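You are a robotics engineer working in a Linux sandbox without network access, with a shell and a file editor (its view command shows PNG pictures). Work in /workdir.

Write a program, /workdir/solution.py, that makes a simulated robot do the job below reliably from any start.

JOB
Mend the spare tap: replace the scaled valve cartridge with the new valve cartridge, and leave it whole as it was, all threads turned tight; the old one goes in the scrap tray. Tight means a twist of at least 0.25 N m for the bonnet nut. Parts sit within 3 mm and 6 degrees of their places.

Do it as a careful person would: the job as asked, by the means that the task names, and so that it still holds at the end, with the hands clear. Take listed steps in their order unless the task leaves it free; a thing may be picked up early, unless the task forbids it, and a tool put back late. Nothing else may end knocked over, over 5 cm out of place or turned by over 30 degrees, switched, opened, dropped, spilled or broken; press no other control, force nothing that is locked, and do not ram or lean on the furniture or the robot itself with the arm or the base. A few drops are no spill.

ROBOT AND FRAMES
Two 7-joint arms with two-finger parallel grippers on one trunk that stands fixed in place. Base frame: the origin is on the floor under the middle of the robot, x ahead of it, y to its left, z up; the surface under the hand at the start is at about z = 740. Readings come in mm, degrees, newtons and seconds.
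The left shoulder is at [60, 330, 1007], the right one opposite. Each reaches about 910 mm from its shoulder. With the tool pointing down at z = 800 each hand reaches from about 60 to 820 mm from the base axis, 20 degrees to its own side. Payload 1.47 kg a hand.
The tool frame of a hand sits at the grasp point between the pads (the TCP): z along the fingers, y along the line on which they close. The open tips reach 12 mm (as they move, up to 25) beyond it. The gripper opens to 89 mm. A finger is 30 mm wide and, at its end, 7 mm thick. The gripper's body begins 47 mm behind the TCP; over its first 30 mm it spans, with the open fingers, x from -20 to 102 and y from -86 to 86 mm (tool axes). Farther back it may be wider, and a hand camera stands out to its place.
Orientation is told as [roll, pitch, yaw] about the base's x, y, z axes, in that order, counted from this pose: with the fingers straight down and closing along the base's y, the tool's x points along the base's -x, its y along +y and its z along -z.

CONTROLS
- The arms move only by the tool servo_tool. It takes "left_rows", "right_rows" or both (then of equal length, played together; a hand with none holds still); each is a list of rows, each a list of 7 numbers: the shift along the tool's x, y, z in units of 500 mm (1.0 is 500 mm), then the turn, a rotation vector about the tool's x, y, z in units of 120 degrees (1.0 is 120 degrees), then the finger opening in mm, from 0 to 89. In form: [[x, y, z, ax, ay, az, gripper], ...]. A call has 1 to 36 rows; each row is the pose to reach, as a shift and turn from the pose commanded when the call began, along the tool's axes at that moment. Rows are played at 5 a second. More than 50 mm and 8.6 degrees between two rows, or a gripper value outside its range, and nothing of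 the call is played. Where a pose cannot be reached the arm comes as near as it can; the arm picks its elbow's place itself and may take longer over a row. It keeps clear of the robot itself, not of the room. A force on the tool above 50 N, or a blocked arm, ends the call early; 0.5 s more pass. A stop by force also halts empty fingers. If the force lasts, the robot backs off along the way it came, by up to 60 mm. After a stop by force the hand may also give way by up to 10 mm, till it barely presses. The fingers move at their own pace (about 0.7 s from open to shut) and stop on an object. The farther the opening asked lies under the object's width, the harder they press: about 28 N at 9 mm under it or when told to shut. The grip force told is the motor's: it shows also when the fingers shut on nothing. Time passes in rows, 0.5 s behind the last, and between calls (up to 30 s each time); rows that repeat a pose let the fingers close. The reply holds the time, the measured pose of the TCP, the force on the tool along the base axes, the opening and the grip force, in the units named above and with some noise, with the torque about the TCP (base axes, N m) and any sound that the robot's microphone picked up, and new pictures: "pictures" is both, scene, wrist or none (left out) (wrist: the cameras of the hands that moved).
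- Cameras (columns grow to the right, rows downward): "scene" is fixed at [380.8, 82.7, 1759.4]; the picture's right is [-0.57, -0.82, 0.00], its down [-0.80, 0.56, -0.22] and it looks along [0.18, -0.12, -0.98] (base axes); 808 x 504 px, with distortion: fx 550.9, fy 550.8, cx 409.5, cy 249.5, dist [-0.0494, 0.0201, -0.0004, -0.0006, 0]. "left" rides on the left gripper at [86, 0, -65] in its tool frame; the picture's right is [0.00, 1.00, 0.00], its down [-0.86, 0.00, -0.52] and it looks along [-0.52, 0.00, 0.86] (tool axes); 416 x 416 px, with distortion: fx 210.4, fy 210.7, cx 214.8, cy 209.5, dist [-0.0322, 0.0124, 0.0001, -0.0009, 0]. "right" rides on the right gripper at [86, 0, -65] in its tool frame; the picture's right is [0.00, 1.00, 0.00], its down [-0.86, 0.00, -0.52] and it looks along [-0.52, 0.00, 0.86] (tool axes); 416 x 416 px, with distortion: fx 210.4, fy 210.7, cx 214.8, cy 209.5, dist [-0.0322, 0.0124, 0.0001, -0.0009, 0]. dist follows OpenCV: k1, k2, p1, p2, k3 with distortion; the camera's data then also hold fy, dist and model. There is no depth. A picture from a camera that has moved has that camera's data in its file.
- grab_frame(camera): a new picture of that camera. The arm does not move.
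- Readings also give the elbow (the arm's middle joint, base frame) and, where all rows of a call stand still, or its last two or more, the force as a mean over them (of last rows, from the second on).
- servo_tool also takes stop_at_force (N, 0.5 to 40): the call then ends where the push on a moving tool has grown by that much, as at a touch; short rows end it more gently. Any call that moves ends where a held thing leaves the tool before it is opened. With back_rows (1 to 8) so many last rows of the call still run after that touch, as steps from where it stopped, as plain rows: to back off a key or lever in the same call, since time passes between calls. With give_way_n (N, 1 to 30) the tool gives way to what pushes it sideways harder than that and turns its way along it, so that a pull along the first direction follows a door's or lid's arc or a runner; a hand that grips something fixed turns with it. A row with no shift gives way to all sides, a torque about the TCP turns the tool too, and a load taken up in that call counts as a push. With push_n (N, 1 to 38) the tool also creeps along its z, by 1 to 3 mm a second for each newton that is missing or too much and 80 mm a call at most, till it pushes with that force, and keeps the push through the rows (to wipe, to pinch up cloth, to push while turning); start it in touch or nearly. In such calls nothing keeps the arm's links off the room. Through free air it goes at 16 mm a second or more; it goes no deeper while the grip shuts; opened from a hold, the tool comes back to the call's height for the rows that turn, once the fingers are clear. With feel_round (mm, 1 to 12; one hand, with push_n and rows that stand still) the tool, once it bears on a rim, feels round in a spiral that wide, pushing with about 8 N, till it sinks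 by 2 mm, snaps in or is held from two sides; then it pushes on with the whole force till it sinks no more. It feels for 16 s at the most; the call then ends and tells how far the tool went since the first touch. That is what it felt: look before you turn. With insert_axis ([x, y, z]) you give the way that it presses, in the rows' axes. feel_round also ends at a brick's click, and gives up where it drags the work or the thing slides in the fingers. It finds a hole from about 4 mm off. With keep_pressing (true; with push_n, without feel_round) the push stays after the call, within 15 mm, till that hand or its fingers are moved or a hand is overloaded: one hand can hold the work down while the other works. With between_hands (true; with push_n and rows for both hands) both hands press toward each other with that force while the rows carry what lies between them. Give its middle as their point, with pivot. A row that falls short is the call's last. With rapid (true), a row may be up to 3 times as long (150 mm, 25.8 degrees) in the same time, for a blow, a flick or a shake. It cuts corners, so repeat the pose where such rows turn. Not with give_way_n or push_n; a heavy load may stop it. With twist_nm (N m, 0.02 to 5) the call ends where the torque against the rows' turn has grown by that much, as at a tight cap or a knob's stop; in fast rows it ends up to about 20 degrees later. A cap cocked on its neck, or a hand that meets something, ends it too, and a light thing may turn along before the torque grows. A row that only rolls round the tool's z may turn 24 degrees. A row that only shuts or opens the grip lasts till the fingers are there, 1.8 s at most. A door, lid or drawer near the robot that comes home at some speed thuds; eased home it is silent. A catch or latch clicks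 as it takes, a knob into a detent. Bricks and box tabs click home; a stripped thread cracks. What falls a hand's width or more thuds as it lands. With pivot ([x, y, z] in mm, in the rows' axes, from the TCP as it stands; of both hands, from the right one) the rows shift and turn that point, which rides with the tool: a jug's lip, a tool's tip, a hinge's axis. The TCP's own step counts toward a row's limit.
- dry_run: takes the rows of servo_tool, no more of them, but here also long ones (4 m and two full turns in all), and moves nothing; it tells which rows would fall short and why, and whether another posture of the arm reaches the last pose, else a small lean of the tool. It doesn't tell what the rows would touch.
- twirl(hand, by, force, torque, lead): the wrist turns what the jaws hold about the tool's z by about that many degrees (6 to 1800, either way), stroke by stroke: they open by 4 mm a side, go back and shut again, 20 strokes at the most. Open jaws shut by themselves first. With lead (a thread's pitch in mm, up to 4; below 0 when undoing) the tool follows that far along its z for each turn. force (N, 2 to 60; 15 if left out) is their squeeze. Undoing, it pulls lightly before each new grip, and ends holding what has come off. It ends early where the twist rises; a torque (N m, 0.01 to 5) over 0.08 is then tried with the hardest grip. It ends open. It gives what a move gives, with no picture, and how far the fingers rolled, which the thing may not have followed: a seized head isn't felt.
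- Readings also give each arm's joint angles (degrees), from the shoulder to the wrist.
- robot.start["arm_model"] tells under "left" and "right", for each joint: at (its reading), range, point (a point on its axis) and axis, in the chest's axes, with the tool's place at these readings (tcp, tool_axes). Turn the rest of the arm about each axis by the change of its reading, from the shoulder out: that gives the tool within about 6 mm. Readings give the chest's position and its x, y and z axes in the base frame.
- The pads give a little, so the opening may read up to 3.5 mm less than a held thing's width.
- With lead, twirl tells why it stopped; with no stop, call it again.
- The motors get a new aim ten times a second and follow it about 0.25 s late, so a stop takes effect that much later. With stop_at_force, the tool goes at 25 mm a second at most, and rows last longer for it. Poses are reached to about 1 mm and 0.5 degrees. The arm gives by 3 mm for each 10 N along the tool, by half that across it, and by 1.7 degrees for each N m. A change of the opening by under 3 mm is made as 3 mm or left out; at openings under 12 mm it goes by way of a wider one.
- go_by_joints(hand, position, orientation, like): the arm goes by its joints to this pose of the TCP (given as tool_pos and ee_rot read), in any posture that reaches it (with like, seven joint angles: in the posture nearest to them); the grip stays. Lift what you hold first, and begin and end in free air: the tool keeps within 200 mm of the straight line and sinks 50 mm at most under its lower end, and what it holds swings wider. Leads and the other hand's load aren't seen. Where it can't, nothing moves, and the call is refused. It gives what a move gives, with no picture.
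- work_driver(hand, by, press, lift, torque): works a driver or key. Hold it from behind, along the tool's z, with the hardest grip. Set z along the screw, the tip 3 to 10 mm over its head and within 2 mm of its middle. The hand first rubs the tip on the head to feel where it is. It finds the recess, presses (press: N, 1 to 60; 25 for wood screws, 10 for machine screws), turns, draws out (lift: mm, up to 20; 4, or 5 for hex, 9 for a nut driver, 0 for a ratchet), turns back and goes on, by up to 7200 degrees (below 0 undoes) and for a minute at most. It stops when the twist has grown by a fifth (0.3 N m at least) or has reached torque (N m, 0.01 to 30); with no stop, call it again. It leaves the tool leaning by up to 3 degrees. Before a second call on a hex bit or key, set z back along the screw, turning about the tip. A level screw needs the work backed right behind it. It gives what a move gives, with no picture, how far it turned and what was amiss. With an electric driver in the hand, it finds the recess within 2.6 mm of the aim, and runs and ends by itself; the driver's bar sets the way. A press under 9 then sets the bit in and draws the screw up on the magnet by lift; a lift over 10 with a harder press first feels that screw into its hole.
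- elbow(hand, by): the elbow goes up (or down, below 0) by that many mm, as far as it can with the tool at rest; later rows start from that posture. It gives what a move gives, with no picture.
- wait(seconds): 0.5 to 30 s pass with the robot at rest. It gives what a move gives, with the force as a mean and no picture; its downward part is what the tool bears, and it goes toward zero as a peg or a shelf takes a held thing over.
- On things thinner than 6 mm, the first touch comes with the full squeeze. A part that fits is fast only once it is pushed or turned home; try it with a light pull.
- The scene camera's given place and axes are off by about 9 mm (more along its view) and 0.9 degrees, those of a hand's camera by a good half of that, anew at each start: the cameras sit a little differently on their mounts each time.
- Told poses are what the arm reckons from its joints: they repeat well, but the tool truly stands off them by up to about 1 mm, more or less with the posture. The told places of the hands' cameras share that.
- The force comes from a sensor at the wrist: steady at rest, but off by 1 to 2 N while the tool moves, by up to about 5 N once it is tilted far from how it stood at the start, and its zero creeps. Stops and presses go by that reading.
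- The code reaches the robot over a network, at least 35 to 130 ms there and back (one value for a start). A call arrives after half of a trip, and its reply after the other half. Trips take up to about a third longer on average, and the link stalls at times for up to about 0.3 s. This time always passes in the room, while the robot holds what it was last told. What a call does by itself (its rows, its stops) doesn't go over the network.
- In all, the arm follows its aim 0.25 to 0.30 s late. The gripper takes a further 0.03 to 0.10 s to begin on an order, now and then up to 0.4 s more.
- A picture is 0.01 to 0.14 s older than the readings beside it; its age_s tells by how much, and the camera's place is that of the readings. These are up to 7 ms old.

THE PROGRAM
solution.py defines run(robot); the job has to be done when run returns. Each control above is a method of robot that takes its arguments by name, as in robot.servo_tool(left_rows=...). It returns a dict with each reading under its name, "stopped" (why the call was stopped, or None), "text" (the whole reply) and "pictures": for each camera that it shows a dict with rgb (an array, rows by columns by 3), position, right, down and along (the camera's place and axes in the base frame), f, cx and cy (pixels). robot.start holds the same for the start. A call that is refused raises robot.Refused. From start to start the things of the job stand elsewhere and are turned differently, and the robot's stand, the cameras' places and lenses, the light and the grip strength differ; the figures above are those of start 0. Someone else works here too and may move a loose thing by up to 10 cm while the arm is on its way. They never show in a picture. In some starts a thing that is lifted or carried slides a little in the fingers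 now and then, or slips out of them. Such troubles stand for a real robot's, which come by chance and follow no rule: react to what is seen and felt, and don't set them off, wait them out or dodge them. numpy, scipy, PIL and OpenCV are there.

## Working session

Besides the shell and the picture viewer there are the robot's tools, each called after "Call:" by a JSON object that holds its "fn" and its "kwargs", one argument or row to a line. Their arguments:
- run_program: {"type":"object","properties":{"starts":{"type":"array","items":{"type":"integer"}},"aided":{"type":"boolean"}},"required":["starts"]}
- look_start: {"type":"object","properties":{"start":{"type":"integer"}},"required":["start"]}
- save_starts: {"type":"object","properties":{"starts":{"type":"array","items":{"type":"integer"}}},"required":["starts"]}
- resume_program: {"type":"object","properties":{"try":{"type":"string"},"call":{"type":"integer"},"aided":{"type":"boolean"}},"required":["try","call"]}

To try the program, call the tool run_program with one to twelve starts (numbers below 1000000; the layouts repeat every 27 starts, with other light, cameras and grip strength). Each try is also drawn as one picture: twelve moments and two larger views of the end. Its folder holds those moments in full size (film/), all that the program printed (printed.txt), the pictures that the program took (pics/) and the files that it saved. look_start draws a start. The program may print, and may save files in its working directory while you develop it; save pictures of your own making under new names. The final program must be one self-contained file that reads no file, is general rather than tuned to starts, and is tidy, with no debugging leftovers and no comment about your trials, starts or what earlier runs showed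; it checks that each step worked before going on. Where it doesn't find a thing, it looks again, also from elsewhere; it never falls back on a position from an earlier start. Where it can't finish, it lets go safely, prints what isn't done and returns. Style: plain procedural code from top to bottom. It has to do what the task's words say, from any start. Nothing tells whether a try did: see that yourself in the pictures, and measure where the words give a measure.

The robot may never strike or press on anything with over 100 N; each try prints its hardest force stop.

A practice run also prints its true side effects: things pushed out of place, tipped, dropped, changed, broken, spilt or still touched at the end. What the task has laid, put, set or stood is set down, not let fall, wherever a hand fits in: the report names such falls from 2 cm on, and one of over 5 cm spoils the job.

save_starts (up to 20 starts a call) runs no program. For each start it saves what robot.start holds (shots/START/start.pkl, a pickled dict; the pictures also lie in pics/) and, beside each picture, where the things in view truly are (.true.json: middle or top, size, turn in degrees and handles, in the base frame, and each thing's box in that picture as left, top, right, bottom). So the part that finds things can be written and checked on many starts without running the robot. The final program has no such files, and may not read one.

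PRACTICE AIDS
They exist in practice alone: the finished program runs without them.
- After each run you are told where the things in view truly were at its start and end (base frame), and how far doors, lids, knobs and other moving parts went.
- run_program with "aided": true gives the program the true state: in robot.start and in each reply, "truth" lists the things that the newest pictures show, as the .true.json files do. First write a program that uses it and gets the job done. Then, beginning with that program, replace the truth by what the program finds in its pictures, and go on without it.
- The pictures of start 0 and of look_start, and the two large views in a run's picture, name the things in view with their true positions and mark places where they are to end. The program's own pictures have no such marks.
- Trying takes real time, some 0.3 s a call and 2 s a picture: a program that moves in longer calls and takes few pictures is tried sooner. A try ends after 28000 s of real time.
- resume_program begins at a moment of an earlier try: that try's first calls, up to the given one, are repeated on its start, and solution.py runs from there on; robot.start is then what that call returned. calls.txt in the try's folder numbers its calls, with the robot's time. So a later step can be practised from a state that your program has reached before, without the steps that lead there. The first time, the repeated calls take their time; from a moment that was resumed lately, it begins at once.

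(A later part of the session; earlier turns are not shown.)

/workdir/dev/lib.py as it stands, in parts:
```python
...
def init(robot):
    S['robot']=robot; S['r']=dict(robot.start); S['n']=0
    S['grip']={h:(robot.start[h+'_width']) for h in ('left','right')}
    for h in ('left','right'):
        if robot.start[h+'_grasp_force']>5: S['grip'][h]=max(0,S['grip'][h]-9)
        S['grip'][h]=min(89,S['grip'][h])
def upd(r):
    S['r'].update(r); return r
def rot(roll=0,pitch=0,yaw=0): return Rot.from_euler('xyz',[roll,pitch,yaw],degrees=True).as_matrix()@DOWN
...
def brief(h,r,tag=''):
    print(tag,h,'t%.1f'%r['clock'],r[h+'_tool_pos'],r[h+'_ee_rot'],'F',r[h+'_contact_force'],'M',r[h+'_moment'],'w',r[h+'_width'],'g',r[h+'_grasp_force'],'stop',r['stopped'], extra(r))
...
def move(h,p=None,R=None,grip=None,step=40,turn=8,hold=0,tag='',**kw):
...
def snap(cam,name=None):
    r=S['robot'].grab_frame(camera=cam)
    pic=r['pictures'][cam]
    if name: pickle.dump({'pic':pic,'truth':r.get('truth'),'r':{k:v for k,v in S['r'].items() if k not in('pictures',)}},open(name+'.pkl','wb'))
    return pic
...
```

```bash
cd /workdir; ls runs/003_start0 runs/003_start0/pics; cat runs/003_start0/calls.txt | head -5; cat > dev/mont.py <<'EOF'
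import sys,cv2,numpy as np,pickle
# usage: mont.py out scale cols file[:x0,y0,x1,y1] ...
out,sc,cols=sys.argv[1],float(sys.argv[2]),int(sys.argv[3])
ims=[]
for a in sys.argv[4:]:
    f,*c=a.split(':')
    im=pickle.load(open(f,'rb'))['pic']['rgb'][...,::-1] if f.endswith('.pkl') else cv2.imread(f)
    if c:
        x0,y0,x1,y1=map(int,c[0].split(',')); im=im[y0:y1,x0:x1]
    im=cv2.resize(np.ascontiguousarray(im),None,fx=sc,fy=sc,interpolation=cv2.INTER_CUBIC if sc>1 else cv2.INTER_AREA)
    cv2.putText(im,'/'.join(f.split('/')[-3:]).replace('pics/','').replace('runs/','')[-34:],(3,14),0,0.45,(0,255,255),1)
    ims.append(im)
H=max(i.shape[0] for i in ims);W=max(i.shape[1] for i in ims)
ims=[cv2.copyMakeBorder(i,0,H-i.shape[0],0,W-i.shape[1],0) for i in ims]
while len(ims)%cols: ims.append(np.zeros_like(ims[0]))
cv2.imwrite(out,np.vstack([np.hstack(ims[i:i+cols]) for i in range(0,len(ims),cols)]))
EOF
R=runs/003_start0; python3 dev/mont.py view/m.png 1.8 2 $R/c0.pkl $R/c1.pkl $R/card.pkl $R/h0.pkl
```

```text
runs/003_start0:
c0.pkl
c1.pkl
calls.txt
card.pkl
film
film.png
h0.pkl
h1.pkl
h2.pkl
h3.pkl
pics
printed.txt
s.pkl
solution.py

runs/003_start0/pics:
000_left.json
000_left.png
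000_right.json
000_right.png
000_scene.json
000_scene.png
002_right.json
002_right.png
004_right.json
004_right.png
008_right.json
008_right.png
012_left.json
012_left.png
014_left.json
014_left.png
016_left.json
016_left.png
018_left.json
018_left.png
019_scene.json
019_scene.png
1 1.9 s servo_tool
2 2.0 s grab_frame
3 3.6 s servo_tool
4 3.6 s grab_frame
5 5.0 s servo_tool
```

View /workdir/view/m.png

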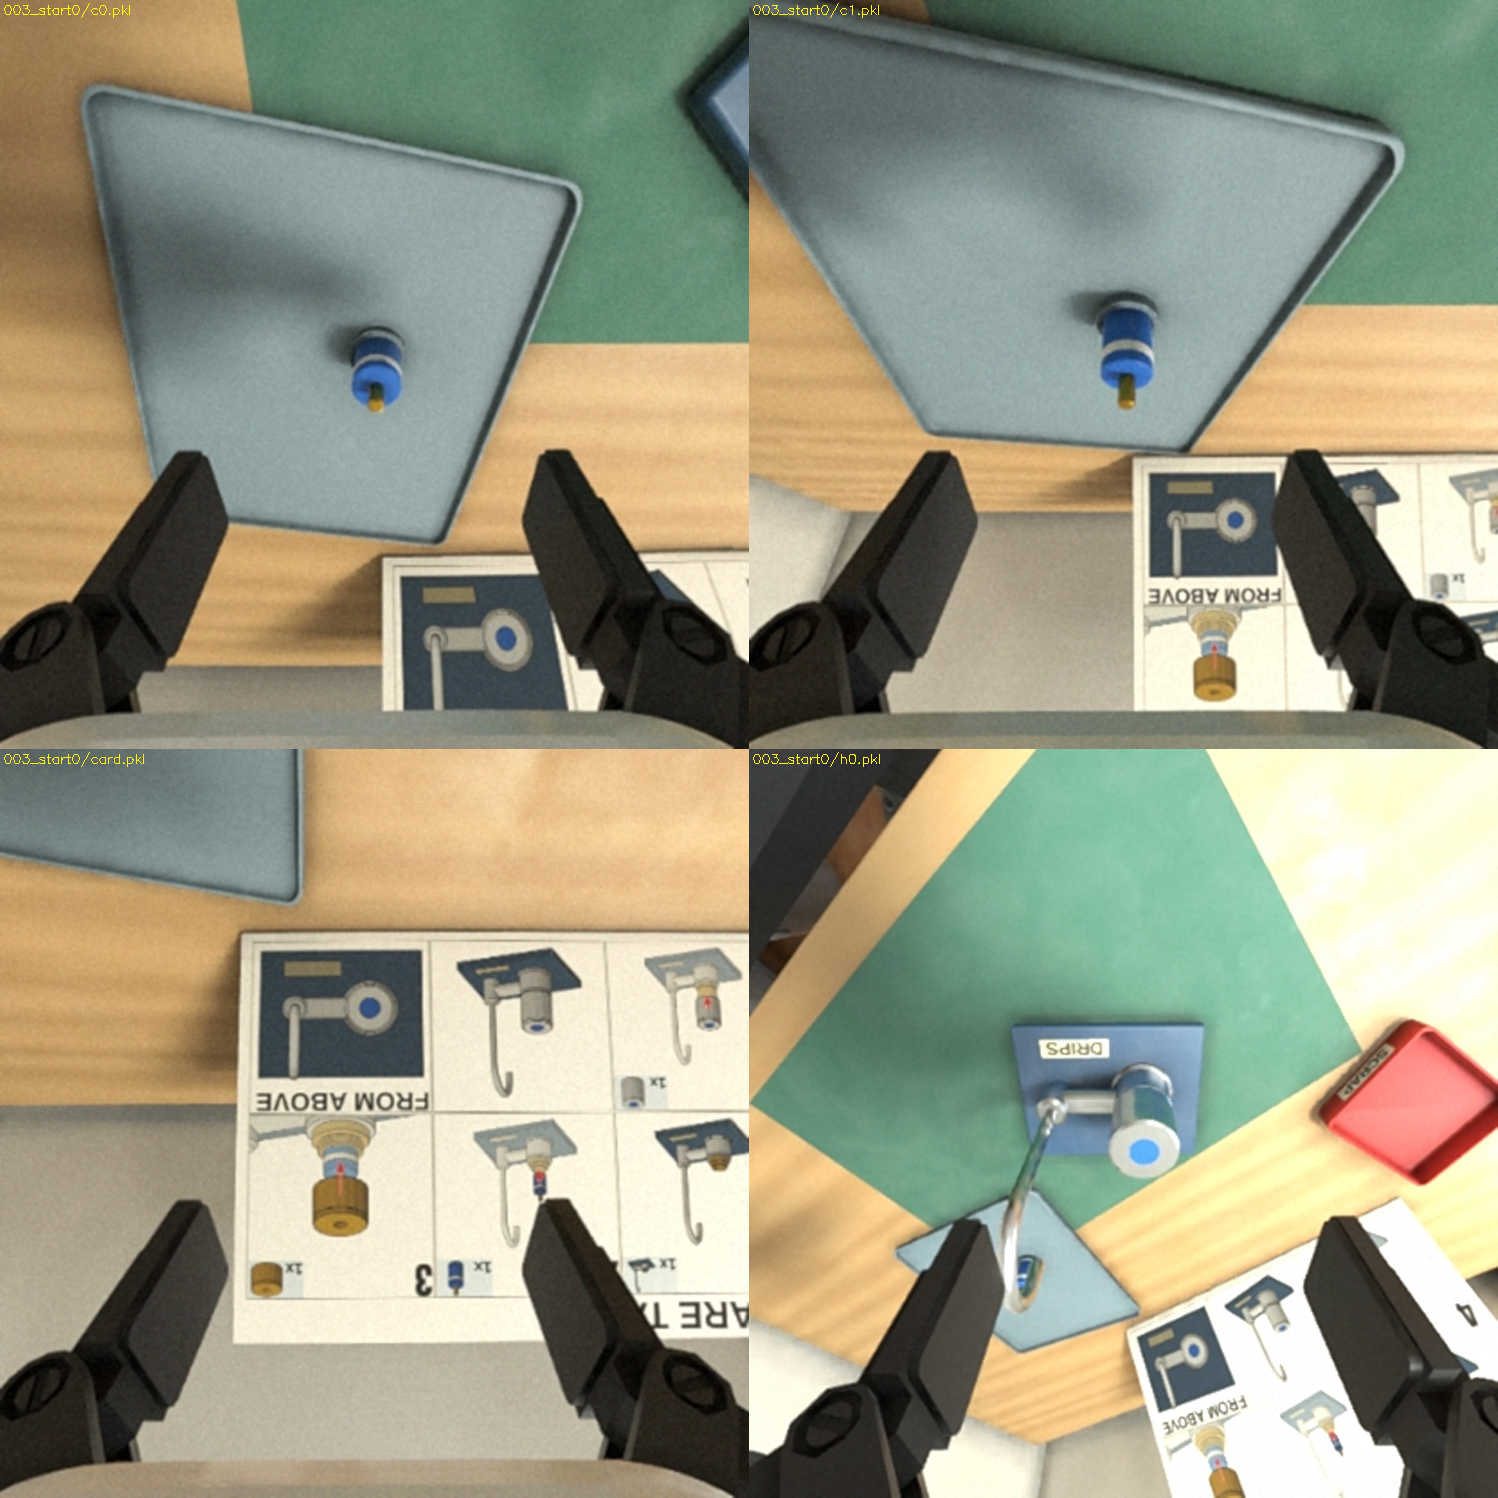

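```bash
cd /workdir; R=runs/003_start0; python3 dev/mont.py view/m.png 5 3 $R/h0.pkl:130,130,290,290 $R/h2.pkl:130,130,290,290 $R/c1.pkl:130,130,290,290 
```

```text
(no output)
```

View /workdir/view/m.png

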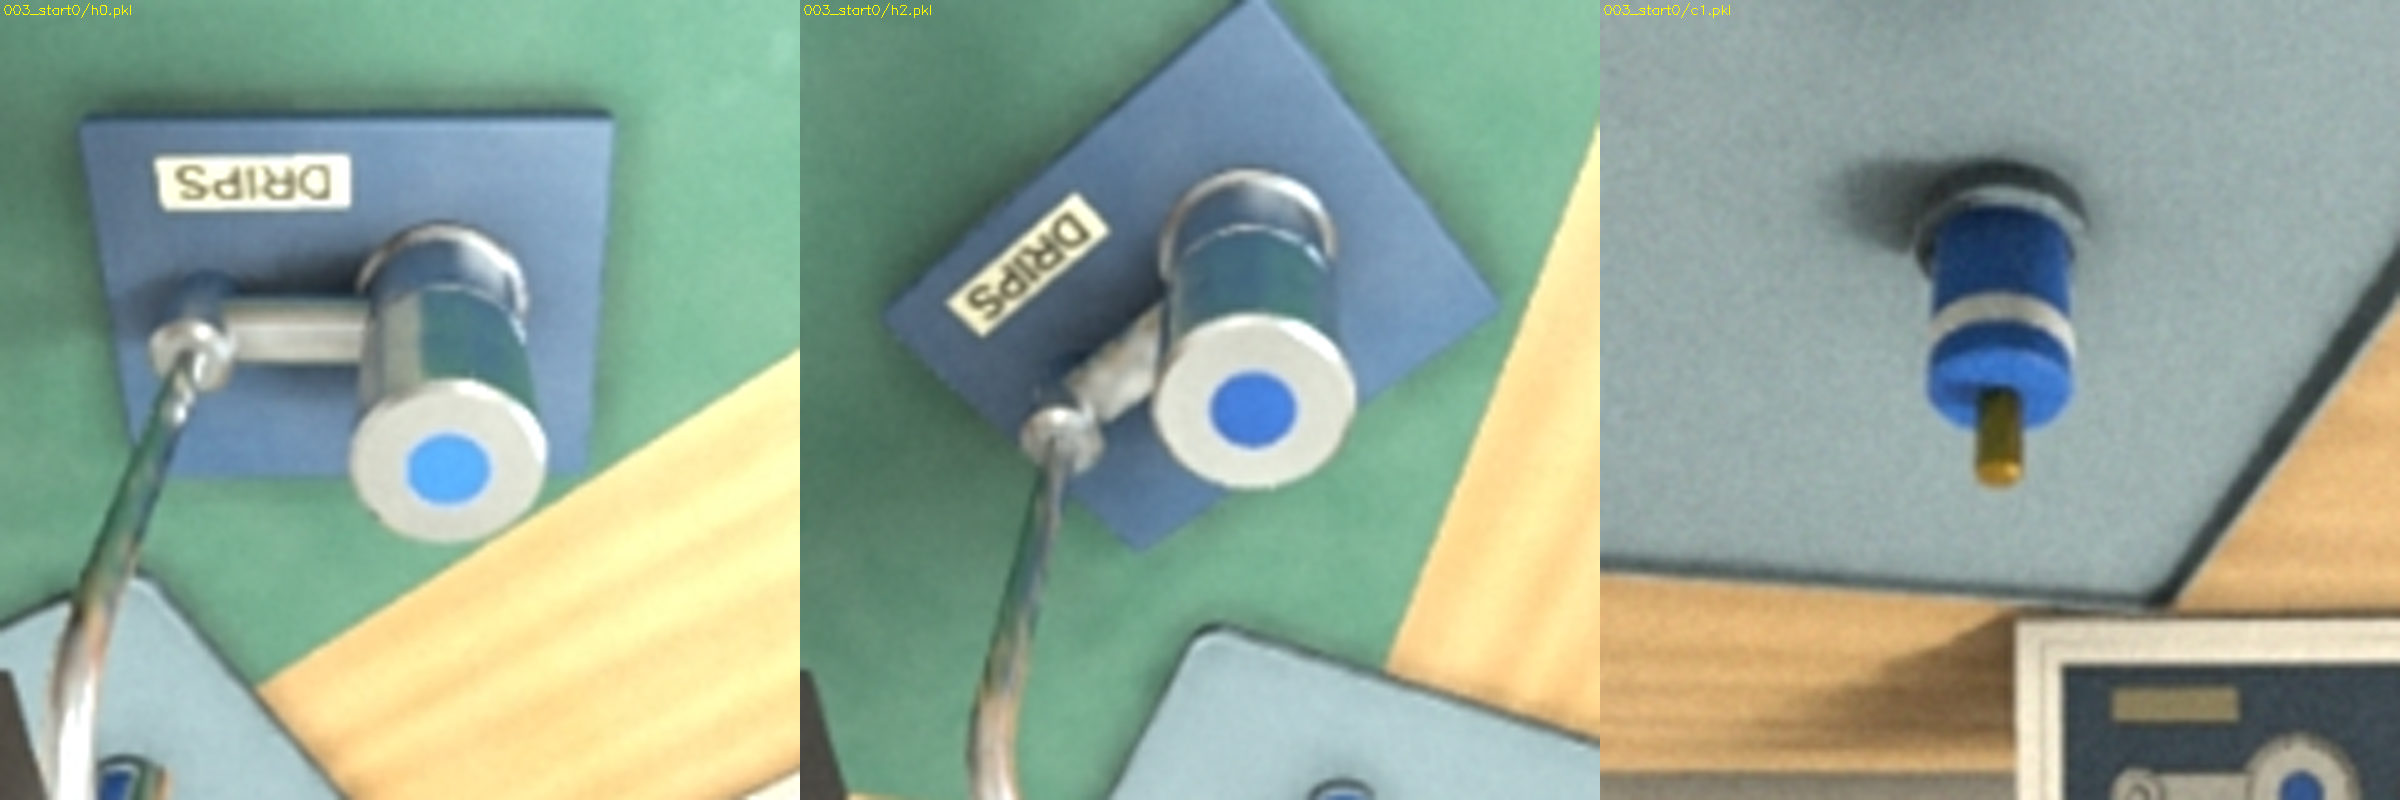

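```bash
cd /workdir; cat > dev/e2.py <<'EOF'
def run(robot):
    init(robot)
    head=np.array([486,15,827.]); cart=np.array([593,-256,772.])
    move('left',[350,300,1100])
    R=rot(0,0,-128)
    move('right',[486,15,1000],R); snap('right','a0')
    move('right',[486,15,900],R,grip=70,hold=1); snap('right','a1')
    move('right',[486,15,836],R,grip=70,stop_at_force=8,hold=1); snap('right','a2')
    move('right',grip=30,hold=3); snap('right','a3')
    for k in range(12):
        r=move('right',[486,15,836+2*(k+1)],R,hold=2)
    r=robot.grab_frame(camera='scene'); print([(t['name'],t.get('centre'),t.get('tilt')) for t in r['truth']])
    snap('right','a4')
EOF
cat dev/lib.py dev/e2.py > solution.py
```

```text
(no output)
```

Call:
{"fn": "run_program", "kwargs": {
  "starts": [0],
  "aided": true
}}

```text
start 0: the program ran to its end; ended at 27 s after 23 calls; force stops 0; side effects: st head is still touched; picture: runs/004_start0/film.png
truly, at the start (base frame, mm): spare tap middle [472.0, -13.0, 845.0], turned -128.0 degrees; new valve cartridge middle [593.0, -256.0, 772.0], turned 80.0 degrees; tap head middle [486.0, 15.0, 827.0], turned -128.0 degrees; scrap top [670.0, 215.0, 744.0], turned -70.0 degrees; spares tray middle [617.0, -291.0, 746.0], turned -100.0 degrees
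truly, at the end (base frame, mm): spare tap middle [470.0, -13.0, 845.0], turned -128.0 degrees; new valve cartridge middle [593.0, -256.0, 772.0], turned 80.0 degrees; bonnet nut middle [483.0, 15.0, 822.0], turned -128.0 degrees; tap head middle [485.0, 15.0, 850.0], turned -129.0 degrees; scrap top [670.0, 215.0, 744.0], turned -70.0 degrees; scrap tray middle [670.0, 215.0, 755.0], turned -70.0 degrees; spares tray middle [617.0, -291.0, 746.0], turned -100.0 degrees; tap leaflet middle [886.0, -45.0, 873.0], turned -90.0 degrees; red tea towel middle [636.0, 426.0, 762.0], its own corners [[676.0, 408.0, 741.0], [731.0, 338.0, 784.0], [576.0, 401.0, 741.0], [636.0, 543.0, 741.0]], 21% lying open
allow a turn about the tool's z of: [230.0, -160.0]
 right t18.2 [485.5, 14.3, 845.3] [0.0, 0.1, -128.0] F [0.0, -0.3, -0.2] M [0.04, -0.01, 0.0] w 50.8 g 27.4 stop None left_mean force: [-0.02, -0.19, 0.05] | right_mean force: [-0.18, -0.17, -0.29] | right joints allow a turn about the tool's z of: [230.0, -160.0]
 right t19.4 [486.0, 15.4, 848.5] [0.0, 0.2, -128.0] F [0.1, 0.1, -0.5] M [-0.02, 0.0, 0.0] w 50.8 g 27.4 stop None left_mean force: [-0.03, -0.18, 0.07] | right_mean force: [0.01, 0.11, -0.57] | right joints allow a turn about the tool's z of: [230.0, -160.0]
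 right t20.6 [486.1, 15.4, 850.1] [0.0, 0.2, -128.0] F [0.0, -0.1, -0.8] M [0.0, -0.01, 0.0] w 50.8 g 27.5 stop None left_mean force: [-0.04, -0.18, 0.06] | right_mean force: [-0.09, -0.08, -0.75] | right joints allow a turn about the tool's z of: [230.0, -160.0]
 right t21.8 [486.5, 14.5, 851.9] [0.0, -0.3, -128.0] F [0.2, -0.4, -0.9] M [0.05, 0.02, 0.0] w 50.8 g 27.9 stop None left_mean force: [-0.03, -0.19, 0.06] | right_mean force: [0.14, -0.34, -0.76] | right joints allow a turn about the tool's z of: [230.0, -160.0]
 right t22.9 [485.4, 14.9, 854.0] [0.0, 0.1, -128.0] F [0.0, -0.1, -0.5] M [0.01, -0.01, 0.0] w 50.8 g 27.8 stop None left_mean force: [-0.03, -0.05, -0.06] | right_mean force: [0.13, -0.31, -0.51] | right joints allow a turn about the tool's z of: [230.0, -160.0]
 right t24.1 [486.2, 15.7, 855.6] [0.0, 0.1, -128.0] F [0.0, -0.3, -0.5] M [0.03, -0.01, 0.0] w 50.8 g 27.3 stop None left_mean force: [-0.04, -0.04, -0.04] | right_mean force: [0.03, -0.3, -0.49] | right joints allow a turn about the tool's z of: [230.0, -160.0]
 right t25.3 [485.9, 14.4, 858.3] [0.0, -0.3, -128.0] F [0.0, 0.1, -0.1] M [-0.02, 0.0, 0.0] w 50.8 g 27.3 stop None left_mean force: [-0.08, -0.07, 0.01] | right_mean force: [0.13, -0.18, -0.13] | right joints allow a turn about the tool's z of: [230.0, -160.0]
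 right t26.5 [486.3, 15.2, 860.3] [-0.1, 0.2, -128.0] F [-0.6, -0.3, -0.5] M [0.05, -0.03, -0.01] w 50.8 g 27.7 stop None left_mean force: [-0.12, -0.06, 0.01] | right_mean force: [-0.36, -0.27, -0.48] | right joints allow a turn about the tool's z of: [230.0, -160.0]
[('spare tap', [470.0, -13.0, 845.0], 0), ('new valve cartridge', [593.0, -256.0, 772.0], 0), ('tap head', [485.0, 15.0, 850.0], 0), ('scrap', None, None), ('scrap tray', [670.0, 215.0, 755.0], 0), ('spares tray', [617.0, -291.0, 746.0], 0), ('tap leaflet', [886.0, -45.0, 873.0], 0), ('red tea towel', [636.0, 426.0, 762.0], None)]
```

```bash
cd /workdir; R=$(ls -d runs/* | tail -1); cut -c1-170 $R/printed.txt; python3 dev/mont.py view/m.png 1.5 3 $R/a[0-4].pkl
```

```text
 left t1.7 [350.3, 300.3, 1099.9] [-0.1, 0.0, 0.1] F [0.1, -0.2, -0.1] M [0.04, -0.01, 0.0] w 88.9 g 0.1 stop None left joints allow a turn about the tool's z of: [90.0, 
 right t5.7 [485.9, 14.5, 999.7] [0.0, -0.1, -128.2] F [0.0, -0.2, 0.1] M [0.03, -0.01, 0.0] w 88.9 g 0.1 stop None right joints allow a turn about the tool's z of: [220.
 right t7.1 [485.6, 14.9, 899.3] [0.0, -0.2, -128.1] F [-0.1, -0.3, 0.1] M [0.04, -0.02, -0.01] w 69.8 g 0.0 stop None right joints allow a turn about the tool's z of: [2
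 right t10.5 [486.6, 15.2, 836.7] [0.0, 0.3, -127.6] F [-0.2, -0.2, -0.5] M [0.02, -0.03, 0.0] w 69.8 g 0.1 stop None right joints allow a turn about the tool's z of: [23
 right t12.3 [486.9, 15.0, 837.0] [0.0, 0.3, -127.6] F [0.8, -0.6, 0.5] M [-0.04, -0.09, 0.0] w 50.8 g 27.7 stop None left_mean force: [-0.06, -0.15, 0.15] | right_mean f
 right t13.5 [486.9, 15.0, 837.0] [0.0, 0.2, -128.0] F [2.7, -0.6, -2.1] M [0.17, -0.14, 0.09] w 50.8 g 27.4 stop None left_mean force: [-0.06, -0.14, 0.14] | right_mean 
 right t14.7 [486.9, 15.0, 837.0] [0.0, 0.2, -128.0] F [8.4, 2.8, -9.0] M [0.18, -0.17, 0.09] w 50.8 g 27.9 stop None left_mean force: [-0.06, -0.13, 0.12] | right_mean f
 right t15.9 [484.2, 15.8, 845.6] [0.0, -0.3, -128.0] F [0.1, 0.1, -0.3] M [-0.02, 0.01, 0.0] w 50.8 g 27.7 stop None left_mean force: [-0.02, -0.14, 0.1] | right_mean fo
 right t17.1 [486.2, 15.2, 844.3] [0.0, -0.4, -128.0] F [-0.5, -0.3, -0.6] M [0.06, -0.01, -0.01] w 50.8 g 27.4 stop None left_mean force: [-0.01, -0.19, 0.08] | right_me
 right t18.2 [485.5, 14.3, 845.3] [0.0, 0.1, -128.0] F [0.0, -0.3, -0.2] M [0.04, -0.01, 0.0] w 50.8 g 27.4 stop None left_mean force: [-0.02, -0.19, 0.05] | right_mean f
 right t19.4 [486.0, 15.4, 848.5] [0.0, 0.2, -128.0] F [0.1, 0.1, -0.5] M [-0.02, 0.0, 0.0] w 50.8 g 27.4 stop None left_mean force: [-0.03, -0.18, 0.07] | right_mean for
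 right t20.6 [486.1, 15.4, 850.1] [0.0, 0.2, -128.0] F [0.0, -0.1, -0.8] M [0.0, -0.01, 0.0] w 50.8 g 27.5 stop None left_mean force: [-0.04, -0.18, 0.06] | right_mean fo
 right t21.8 [486.5, 14.5, 851.9] [0.0, -0.3, -128.0] F [0.2, -0.4, -0.9] M [0.05, 0.02, 0.0] w 50.8 g 27.9 stop None left_mean force: [-0.03, -0.19, 0.06] | right_mean f
 right t22.9 [485.4, 14.9, 854.0] [0.0, 0.1, -128.0] F [0.0, -0.1, -0.5] M [0.01, -0.01, 0.0] w 50.8 g 27.8 stop None left_mean force: [-0.03, -0.05, -0.06] | right_mean 
 right t24.1 [486.2, 15.7, 855.6] [0.0, 0.1, -128.0] F [0.0, -0.3, -0.5] M [0.03, -0.01, 0.0] w 50.8 g 27.3 stop None left_mean force: [-0.04, -0.04, -0.04] | right_mean 
 right t25.3 [485.9, 14.4, 858.3] [0.0, -0.3, -128.0] F [0.0, 0.1, -0.1] M [-0.02, 0.0, 0.0] w 50.8 g 27.3 stop None left_mean force: [-0.08, -0.07, 0.01] | right_mean fo
 right t26.5 [486.3, 15.2, 860.3] [-0.1, 0.2, -128.0] F [-0.6, -0.3, -0.5] M [0.05, -0.03, -0.01] w 50.8 g 27.7 stop None left_mean force: [-0.12, -0.06, 0.01] | right_me
[('spare tap', [470.0, -13.0, 845.0], 0), ('new valve cartridge', [593.0, -256.0, 772.0], 0), ('tap head', [485.0, 15.0, 850.0], 0), ('scrap', None, None), ('scrap tray',
```

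View /workdir/view/m.png

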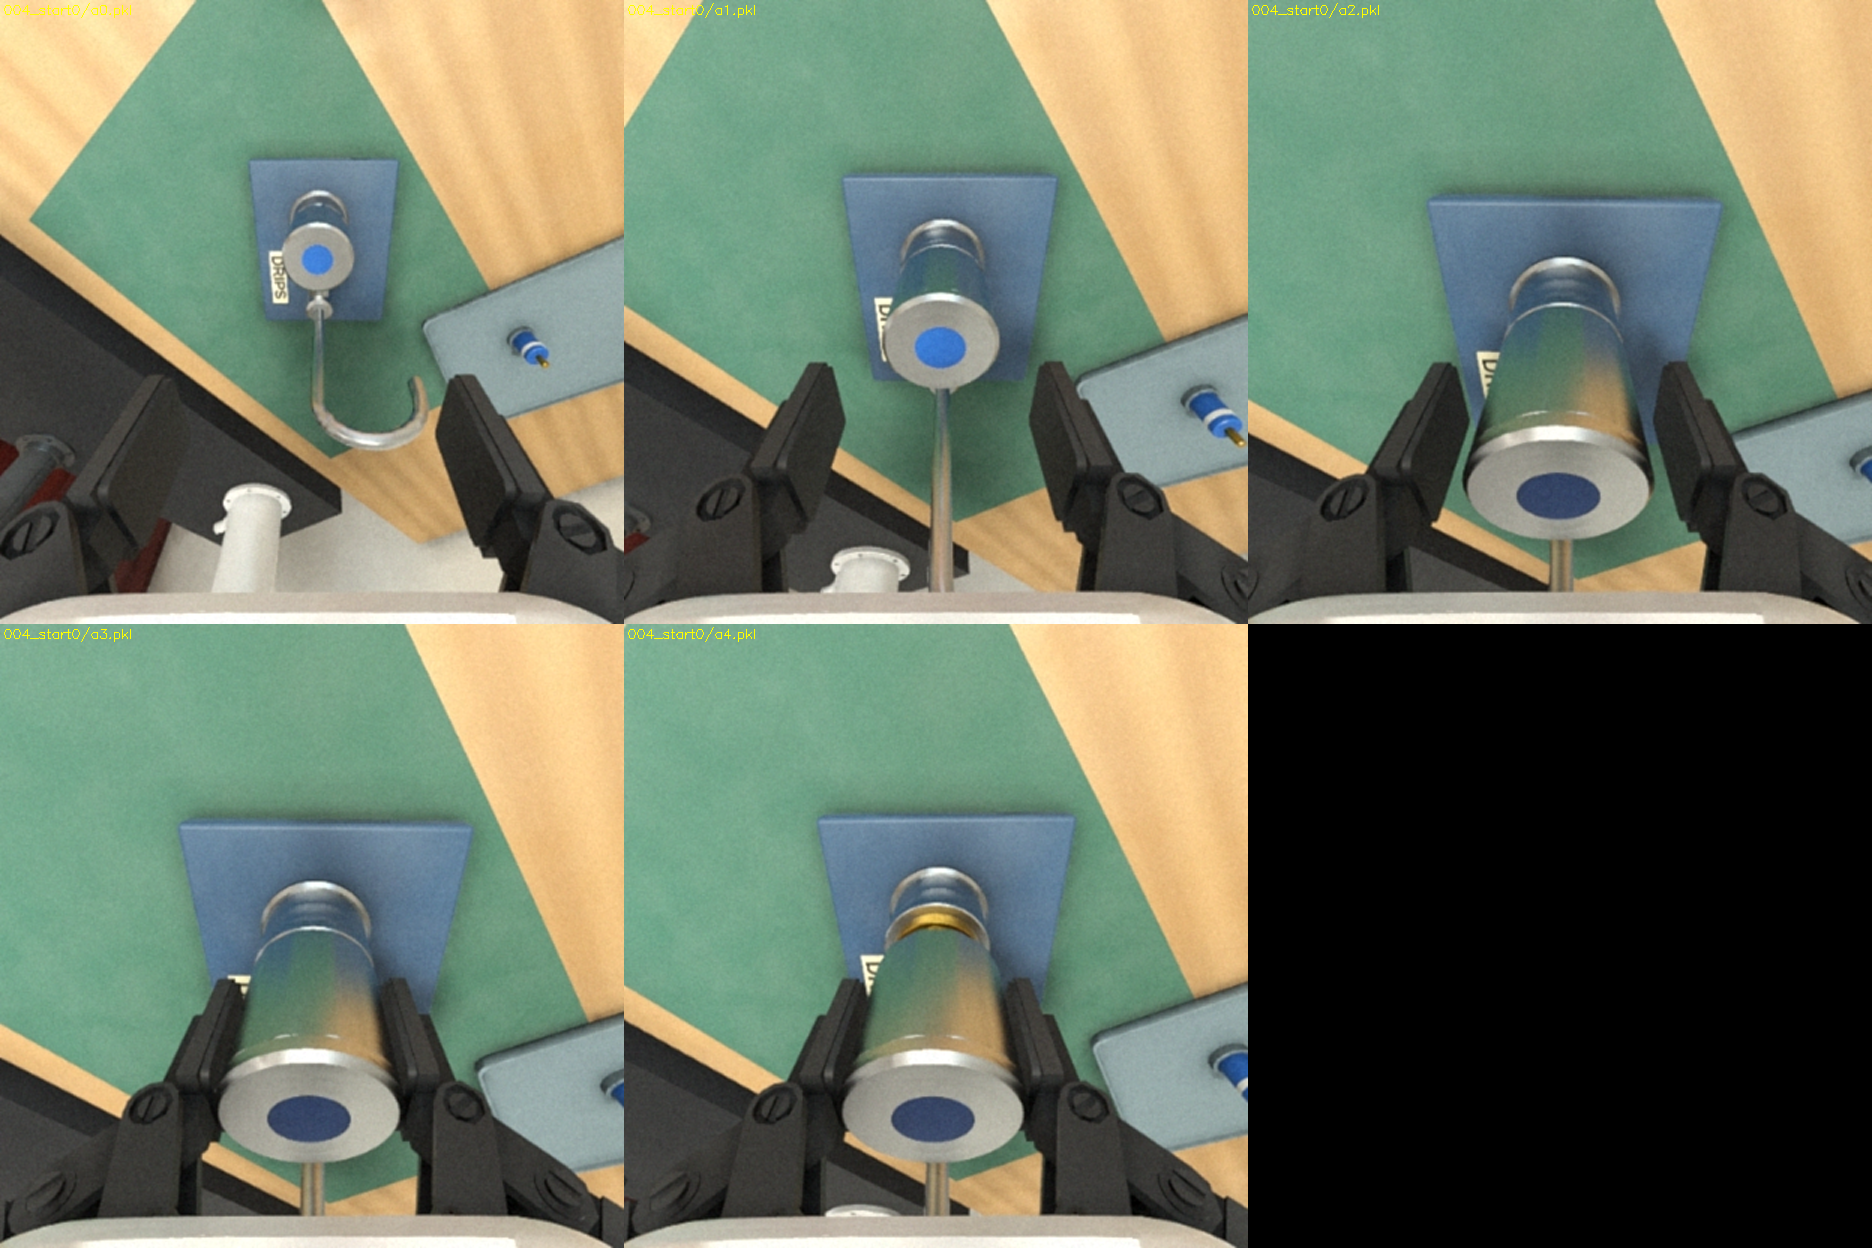

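```bash
cd /workdir; sed -i 's/skip=(/skip=("left_mean","right_mean","left joints allow","right joints allow",/' dev/lib.py; cat > dev/e3.py <<'EOF'
def tr(r):
    for t in r['truth']:
        if t['name'] not in('scrap','tap leaflet','red tea towel'): print('   ',t)
def run(robot):
    init(robot)
    R=rot(0,0,-128)
    move('right',[485,15,1020],R); snap('right','a0')
    move('right',[660,-350,1020],R)
    move('right',[660,-350,800],R)
    move('right',[660,-350,775],R,stop_at_force=4)
    move('right',grip=70,hold=2)
    move('right',[660,-350,1020],R)
    move('right',[484,15,1020],R)
    move('right',[484,15,900],R); snap('right','a1')
    move('right',[484,15,870],R); snap('right','a2')
    r=robot.grab_frame(camera='right'); tr(r)
    move('right',[484,15,830],R,grip=60,hold=1); snap('right','a3')
    move('right',grip=20,hold=2)
    r=upd(robot.servo_tool(right_rows=[[0,0,0,0,0,-k*3/120,20] for k in range(1,11)],twist_nm=1.0)); brief('right',r)
    r=robot.grab_frame(camera='right'); tr(r)
EOF
cat dev/lib.py dev/e3.py > solution.py
```

```text
(no output)
```

Call:
{"fn": "resume_program", "kwargs": {
  "try": "004_start0",
  "call": 23,
  "aided": true
}}

```text
start 0: the program ran to its end; ended at 50 s after 18 calls; force stops 0; side effects: st nut is still touched; picture: runs/005_start0/film.png
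truly, at the start (base frame, mm): spare tap middle [472.0, -13.0, 845.0], turned -128.0 degrees; new valve cartridge middle [593.0, -256.0, 772.0], turned 80.0 degrees; tap head middle [486.0, 15.0, 827.0], turned -128.0 degrees; scrap top [670.0, 215.0, 744.0], turned -70.0 degrees; spares tray middle [617.0, -291.0, 746.0], turned -100.0 degrees
truly, at the end (base frame, mm): spare tap middle [470.0, -13.0, 845.0], turned -128.0 degrees; new valve cartridge middle [593.0, -256.0, 772.0], turned 80.0 degrees; bonnet nut middle [484.0, 15.0, 822.0], turned -98.0 degrees; tap head middle [659.0, -350.0, 773.0], turned -136.0 degrees; scaled valve cartridge middle [484.0, 15.0, 820.0], turned -128.0 degrees; scrap top [670.0, 215.0, 744.0], turned -70.0 degrees; scrap tray middle [670.0, 215.0, 755.0], turned -70.0 degrees; spares tray middle [617.0, -291.0, 746.0], turned -100.0 degrees; tap leaflet middle [886.0, -45.0, 873.0], turned -90.0 degrees; red tea towel middle [636.0, 426.0, 762.0], its own corners [[676.0, 408.0, 741.0], [731.0, 338.0, 784.0], [576.0, 401.0, 741.0], [636.0, 543.0, 741.0]], 21% lying open
0.0, -128.0] F [0.3, -0.5, 0.1] M [0.06, 0.03, 0.0] w 70.6 g 0.0 stop None 
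    {'name': 'spare tap', 'centre': [470.0, -13.0, 845.0], 'size': [170.0, 139.0, 211.0], 'yaw': -128.0, 'tilt': 0, 'foot_top_z': [740.0, 951.0]}
    {'name': 'new valve cartridge', 'centre': [593.0, -256.0, 772.0], 'size': [25.0, 25.0, 56.0], 'yaw': 80.0, 'tilt': 0, 'foot_top_z': [744.0, 800.0]}
    {'name': 'bonnet nut', 'centre': [483.0, 15.0, 822.0], 'size': [40.0, 40.0, 29.0], 'yaw': -128.0, 'tilt': 0, 'foot_top_z': [807.0, 836.0]}
    {'name': 'tap head', 'centre': [659.0, -350.0, 773.0], 'size': [51.0, 51.0, 58.0], 'yaw': -136.0, 'tilt': 0, 'foot_top_z': [744.0, 802.0]}
    {'name': 'scaled valve cartridge', 'centre': [483.0, 15.0, 820.0], 'size': [25.0, 25.0, 56.0], 'yaw': -128.0, 'tilt': 0, 'foot_top_z': [792.0, 848.0]}
    {'name': 'scrap tray', 'centre': [670.0, 215.0, 755.0], 'size': [120.0, 150.0, 30.0], 'yaw': -70.0, 'tilt': 0, 'foot_top_z': [740.0, 770.0]}
    {'name': 'spares tray', 'centre': [617.0, -291.0, 746.0], 'size': [225.0, 270.0, 12.0], 'yaw': -100.0, 'tilt': 0, 'foot_top_z': [740.0, 752.0]}
 right t45.4 [483.5, 14.9, 829.6] [-0.2, -0.1, -128.0] F [-0.1, -0.1, -0.5] M [0.01, -0.01, 0.0] w 59.8 g 0.2 stop None 
 right t47.0 [483.9, 14.2, 829.9] [0.1, 0.0, -128.0] F [2.1, -1.2, 0.6] M [-0.12, -0.05, -0.03] w 40.0 g 28.0 stop None 
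 right t49.5 [484.3, 14.1, 830.1] [0.1, -0.1, -98.1] F [1.7, -2.8, 1.5] M [-0.03, 0.12, 0.03] w 40.0 g 27.9 stop None 
    {'name': 'spare tap', 'centre': [470.0, -13.0, 845.0], 'size': [170.0, 139.0, 211.0], 'yaw': -128.0, 'tilt': 0, 'foot_top_z': [740.0, 951.0]}
    {'name': 'new valve cartridge', 'centre': [593.0, -256.0, 772.0], 'size': [25.0, 25.0, 56.0], 'yaw': 80.0, 'tilt': 0, 'foot_top_z': [744.0, 800.0]}
    {'name': 'bonnet nut', 'centre': [484.0, 15.0, 822.0], 'size': [40.0, 40.0, 29.0], 'yaw': -98.0, 'tilt': 0, 'foot_top_z': [807.0, 836.0]}
    {'name': 'tap head', 'centre': [659.0, -350.0, 773.0], 'size': [51.0, 51.0, 58.0], 'yaw': -136.0, 'tilt': 0, 'foot_top_z': [744.0, 802.0]}
    {'name': 'scaled valve cartridge', 'centre': [484.0, 15.0, 820.0], 'size': [25.0, 25.0, 56.0], 'yaw': -128.0, 'tilt': 0, 'foot_top_z': [792.0, 848.0]}
    {'name': 'scrap tray', 'centre': [670.0, 215.0, 755.0], 'size': [120.0, 150.0, 30.0], 'yaw': -70.0, 'tilt': 0, 'foot_top_z': [740.0, 770.0]}
    {'name': 'spares tray', 'centre': [617.0, -291.0, 746.0], 'size': [225.0, 270.0, 12.0], 'yaw': -100.0, 'tilt': 0, 'foot_top_z': [740.0, 752.0]}
```

```bash
cd /workdir; R=$(ls -d runs/* | tail -1); cut -c1-220 $R/printed.txt; python3 dev/mont.py view/m.png 2.5 3 $R/a[1-3].pkl:90,90,330,370
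```

```text
 right t28.1 [484.0, 15.2, 1020.1] [0.0, 0.1, -128.0] F [-0.1, 0.1, -0.3] M [-0.03, -0.02, 0.0] w 50.4 g 28.1 stop None 
 right t31.7 [659.5, -349.1, 1022.1] [0.1, 0.0, -128.0] F [0.4, -0.1, 0.1] M [0.02, 0.04, 0.0] w 50.4 g 28.0 stop None 
 right t33.4 [660.1, -351.9, 799.5] [0.2, 0.0, -128.0] F [-0.3, -0.3, -0.4] M [0.02, -0.04, 0.0] w 50.4 g 27.9 stop None 
 right t35.1 [659.7, -350.4, 783.2] [0.1, 0.0, -128.0] F [-0.3, -0.3, 1.1] M [0.03, 0.02, 0.01] w 50.4 g 27.4 stop stopped in row 1 (right hand): the force on the tool changed by as much as was asked; the commanded pose 
 right t37.3 [659.8, -350.4, 782.7] [0.1, 0.0, -128.0] F [0.4, -0.1, -0.4] M [0.01, 0.05, 0.0] w 70.6 g 0.0 stop None 
 right t39.0 [661.0, -349.8, 1019.7] [-0.1, -0.1, -128.0] F [0.2, 0.0, -0.3] M [0.0, 0.03, 0.0] w 70.6 g 0.1 stop None 
 right t41.8 [484.9, 14.3, 1021.3] [-0.1, 0.0, -128.1] F [0.1, -0.5, 0.4] M [0.06, 0.0, -0.01] w 70.6 g 0.0 stop None 
 right t43.3 [484.3, 14.7, 899.5] [-0.2, -0.1, -128.0] F [0.3, 0.1, 0.0] M [-0.02, 0.04, 0.0] w 70.6 g 0.1 stop None 
 right t44.3 [484.0, 15.7, 869.8] [0.3, 0.0, -128.0] F [0.3, -0.5, 0.1] M [0.06, 0.03, 0.0] w 70.6 g 0.0 stop None 
    {'name': 'spare tap', 'centre': [470.0, -13.0, 845.0], 'size': [170.0, 139.0, 211.0], 'yaw': -128.0, 'tilt': 0, 'foot_top_z': [740.0, 951.0]}
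    {'name': 'new valve cartridge', 'centre': [593.0, -256.0, 772.0], 'size': [25.0, 25.0, 56.0], 'yaw': 80.0, 'tilt': 0, 'foot_top_z': [744.0, 800.0]}
    {'name': 'bonnet nut', 'centre': [483.0, 15.0, 822.0], 'size': [40.0, 40.0, 29.0], 'yaw': -128.0, 'tilt': 0, 'foot_top_z': [807.0, 836.0]}
    {'name': 'tap head', 'centre': [659.0, -350.0, 773.0], 'size': [51.0, 51.0, 58.0], 'yaw': -136.0, 'tilt': 0, 'foot_top_z': [744.0, 802.0]}
    {'name': 'scaled valve cartridge', 'centre': [483.0, 15.0, 820.0], 'size': [25.0, 25.0, 56.0], 'yaw': -128.0, 'tilt': 0, 'foot_top_z': [792.0, 848.0]}
    {'name': 'scrap tray', 'centre': [670.0, 215.0, 755.0], 'size': [120.0, 150.0, 30.0], 'yaw': -70.0, 'tilt': 0, 'foot_top_z': [740.0, 770.0]}
    {'name': 'spares tray', 'centre': [617.0, -291.0, 746.0], 'size': [225.0, 270.0, 12.0], 'yaw': -100.0, 'tilt': 0, 'foot_top_z': [740.0, 752.0]}
 right t45.4 [483.5, 14.9, 829.6] [-0.2, -0.1, -128.0] F [-0.1, -0.1, -0.5] M [0.01, -0.01, 0.0] w 59.8 g 0.2 stop None 
 right t47.0 [483.9, 14.2, 829.9] [0.1, 0.0, -128.0] F [2.1, -1.2, 0.6] M [-0.12, -0.05, -0.03] w 40.0 g 28.0 stop None 
 right t49.5 [484.3, 14.1, 830.1] [0.1, -0.1, -98.1] F [1.7, -2.8, 1.5] M [-0.03, 0.12, 0.03] w 40.0 g 27.9 stop None 
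    {'name': 'spare tap', 'centre': [470.0, -13.0, 845.0], 'size': [170.0, 139.0, 211.0], 'yaw': -128.0, 'tilt': 0, 'foot_top_z': [740.0, 951.0]}
    {'name': 'new valve cartridge', 'centre': [593.0, -256.0, 772.0], 'size': [25.0, 25.0, 56.0], 'yaw': 80.0, 'tilt': 0, 'foot_top_z': [744.0, 800.0]}
    {'name': 'bonnet nut', 'centre': [484.0, 15.0, 822.0], 'size': [40.0, 40.0, 29.0], 'yaw': -98.0, 'tilt': 0, 'foot_top_z': [807.0, 836.0]}
    {'name': 'tap head', 'centre': [659.0, -350.0, 773.0], 'size': [51.0, 51.0, 58.0], 'yaw': -136.0, 'tilt': 0, 'foot_top_z': [744.0, 802.0]}
    {'name': 'scaled valve cartridge', 'centre': [484.0, 15.0, 820.0], 'size': [25.0, 25.0, 56.0], 'yaw': -128.0, 'tilt': 0, 'foot_top_z': [792.0, 848.0]}
    {'name': 'scrap tray', 'centre': [670.0, 215.0, 755.0], 'size': [120.0, 150.0, 30.0], 'yaw': -70.0, 'tilt': 0, 'foot_top_z': [740.0, 770.0]}
    {'name': 'spares tray', 'centre': [617.0, -291.0, 746.0], 'size': [225.0, 270.0, 12.0], 'yaw': -100.0, 'tilt': 0, 'foot_top_z': [740.0, 752.0]}Traceback (most recent call last):
  File "/workdir/dev/mont.py", line 7, in <module>
    im=pickle.load(open(f,'rb'))['pic']['rgb'][...,::-1] if f.endswith('.pkl') else cv2.imread(f)
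                   ~~~~^^^^^^^^
FileNotFoundError: [Errno 2] No such file or directory: 'runs/005_start0/a[1-3].pkl'
```

View /workdir/view/m.png

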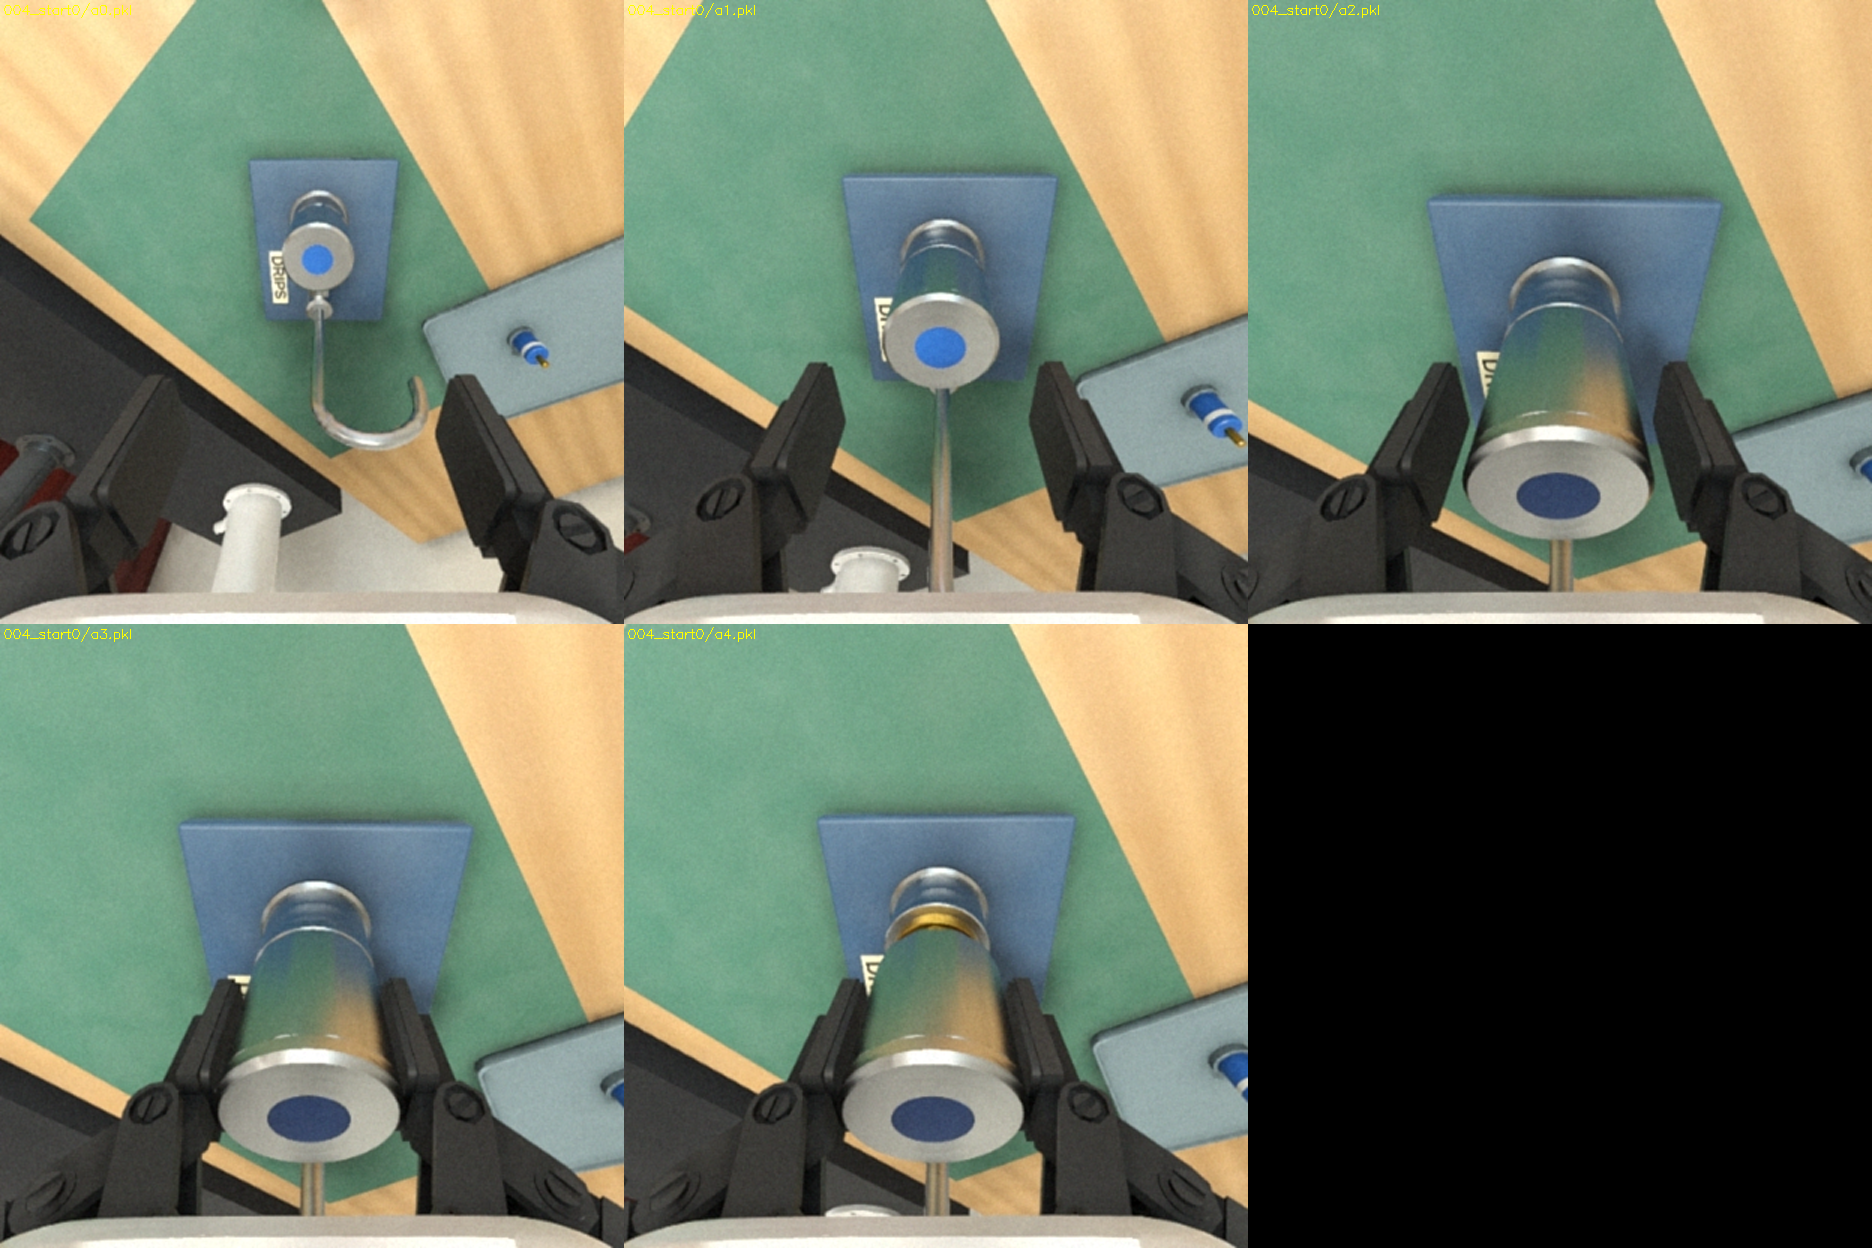

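```bash
cd /workdir; R=$(ls -d runs/* | tail -1); ls $R $R/pics | head -60 | tr '\n' ' '; ls; cat $R/calls.txt | tail -20 | tr '\n' ';'
```

```text
runs/005_start0: a0.pkl a1.pkl a2.pkl a3.pkl calls.txt film film.png pics printed.txt solution.py  runs/005_start0/pics: 028_right.json 028_right.png 030_right.json 030_right.png 041_right.json 041_right.png 043_right.json 043_right.png 044_right.json 044_right.png 046_right.json 046_right.png 050_right.json 050_right.png dev
pics
runs
shots
solution.py
start0
view
22 26.5 s grab_frame;23 26.6 s grab_frame;24 28.1 s servo_tool;25 28.1 s grab_frame;26 31.7 s servo_tool;27 33.4 s servo_tool;28 35.1 s servo_tool;29 37.3 s servo_tool;30 39.0 s servo_tool;31 41.8 s servo_tool;32 43.3 s servo_tool;33 43.4 s grab_frame;34 44.3 s servo_tool;35 44.3 s grab_frame;36 44.4 s grab_frame;37 45.4 s servo_tool;38 45.4 s grab_frame;39 47.0 s servo_tool;40 49.5 s servo_tool;41 49.6 s grab_frame;
```

```bash
cd /workdir; R=$(ls -d runs/* | tail -1); python3 dev/mont.py view/m.png 2 3 $R/a1.pkl:90,90,330,370 $R/a2.pkl:90,90,330,370 $R/a3.pkl:90,90,330,370
```

```text
(no output)
```

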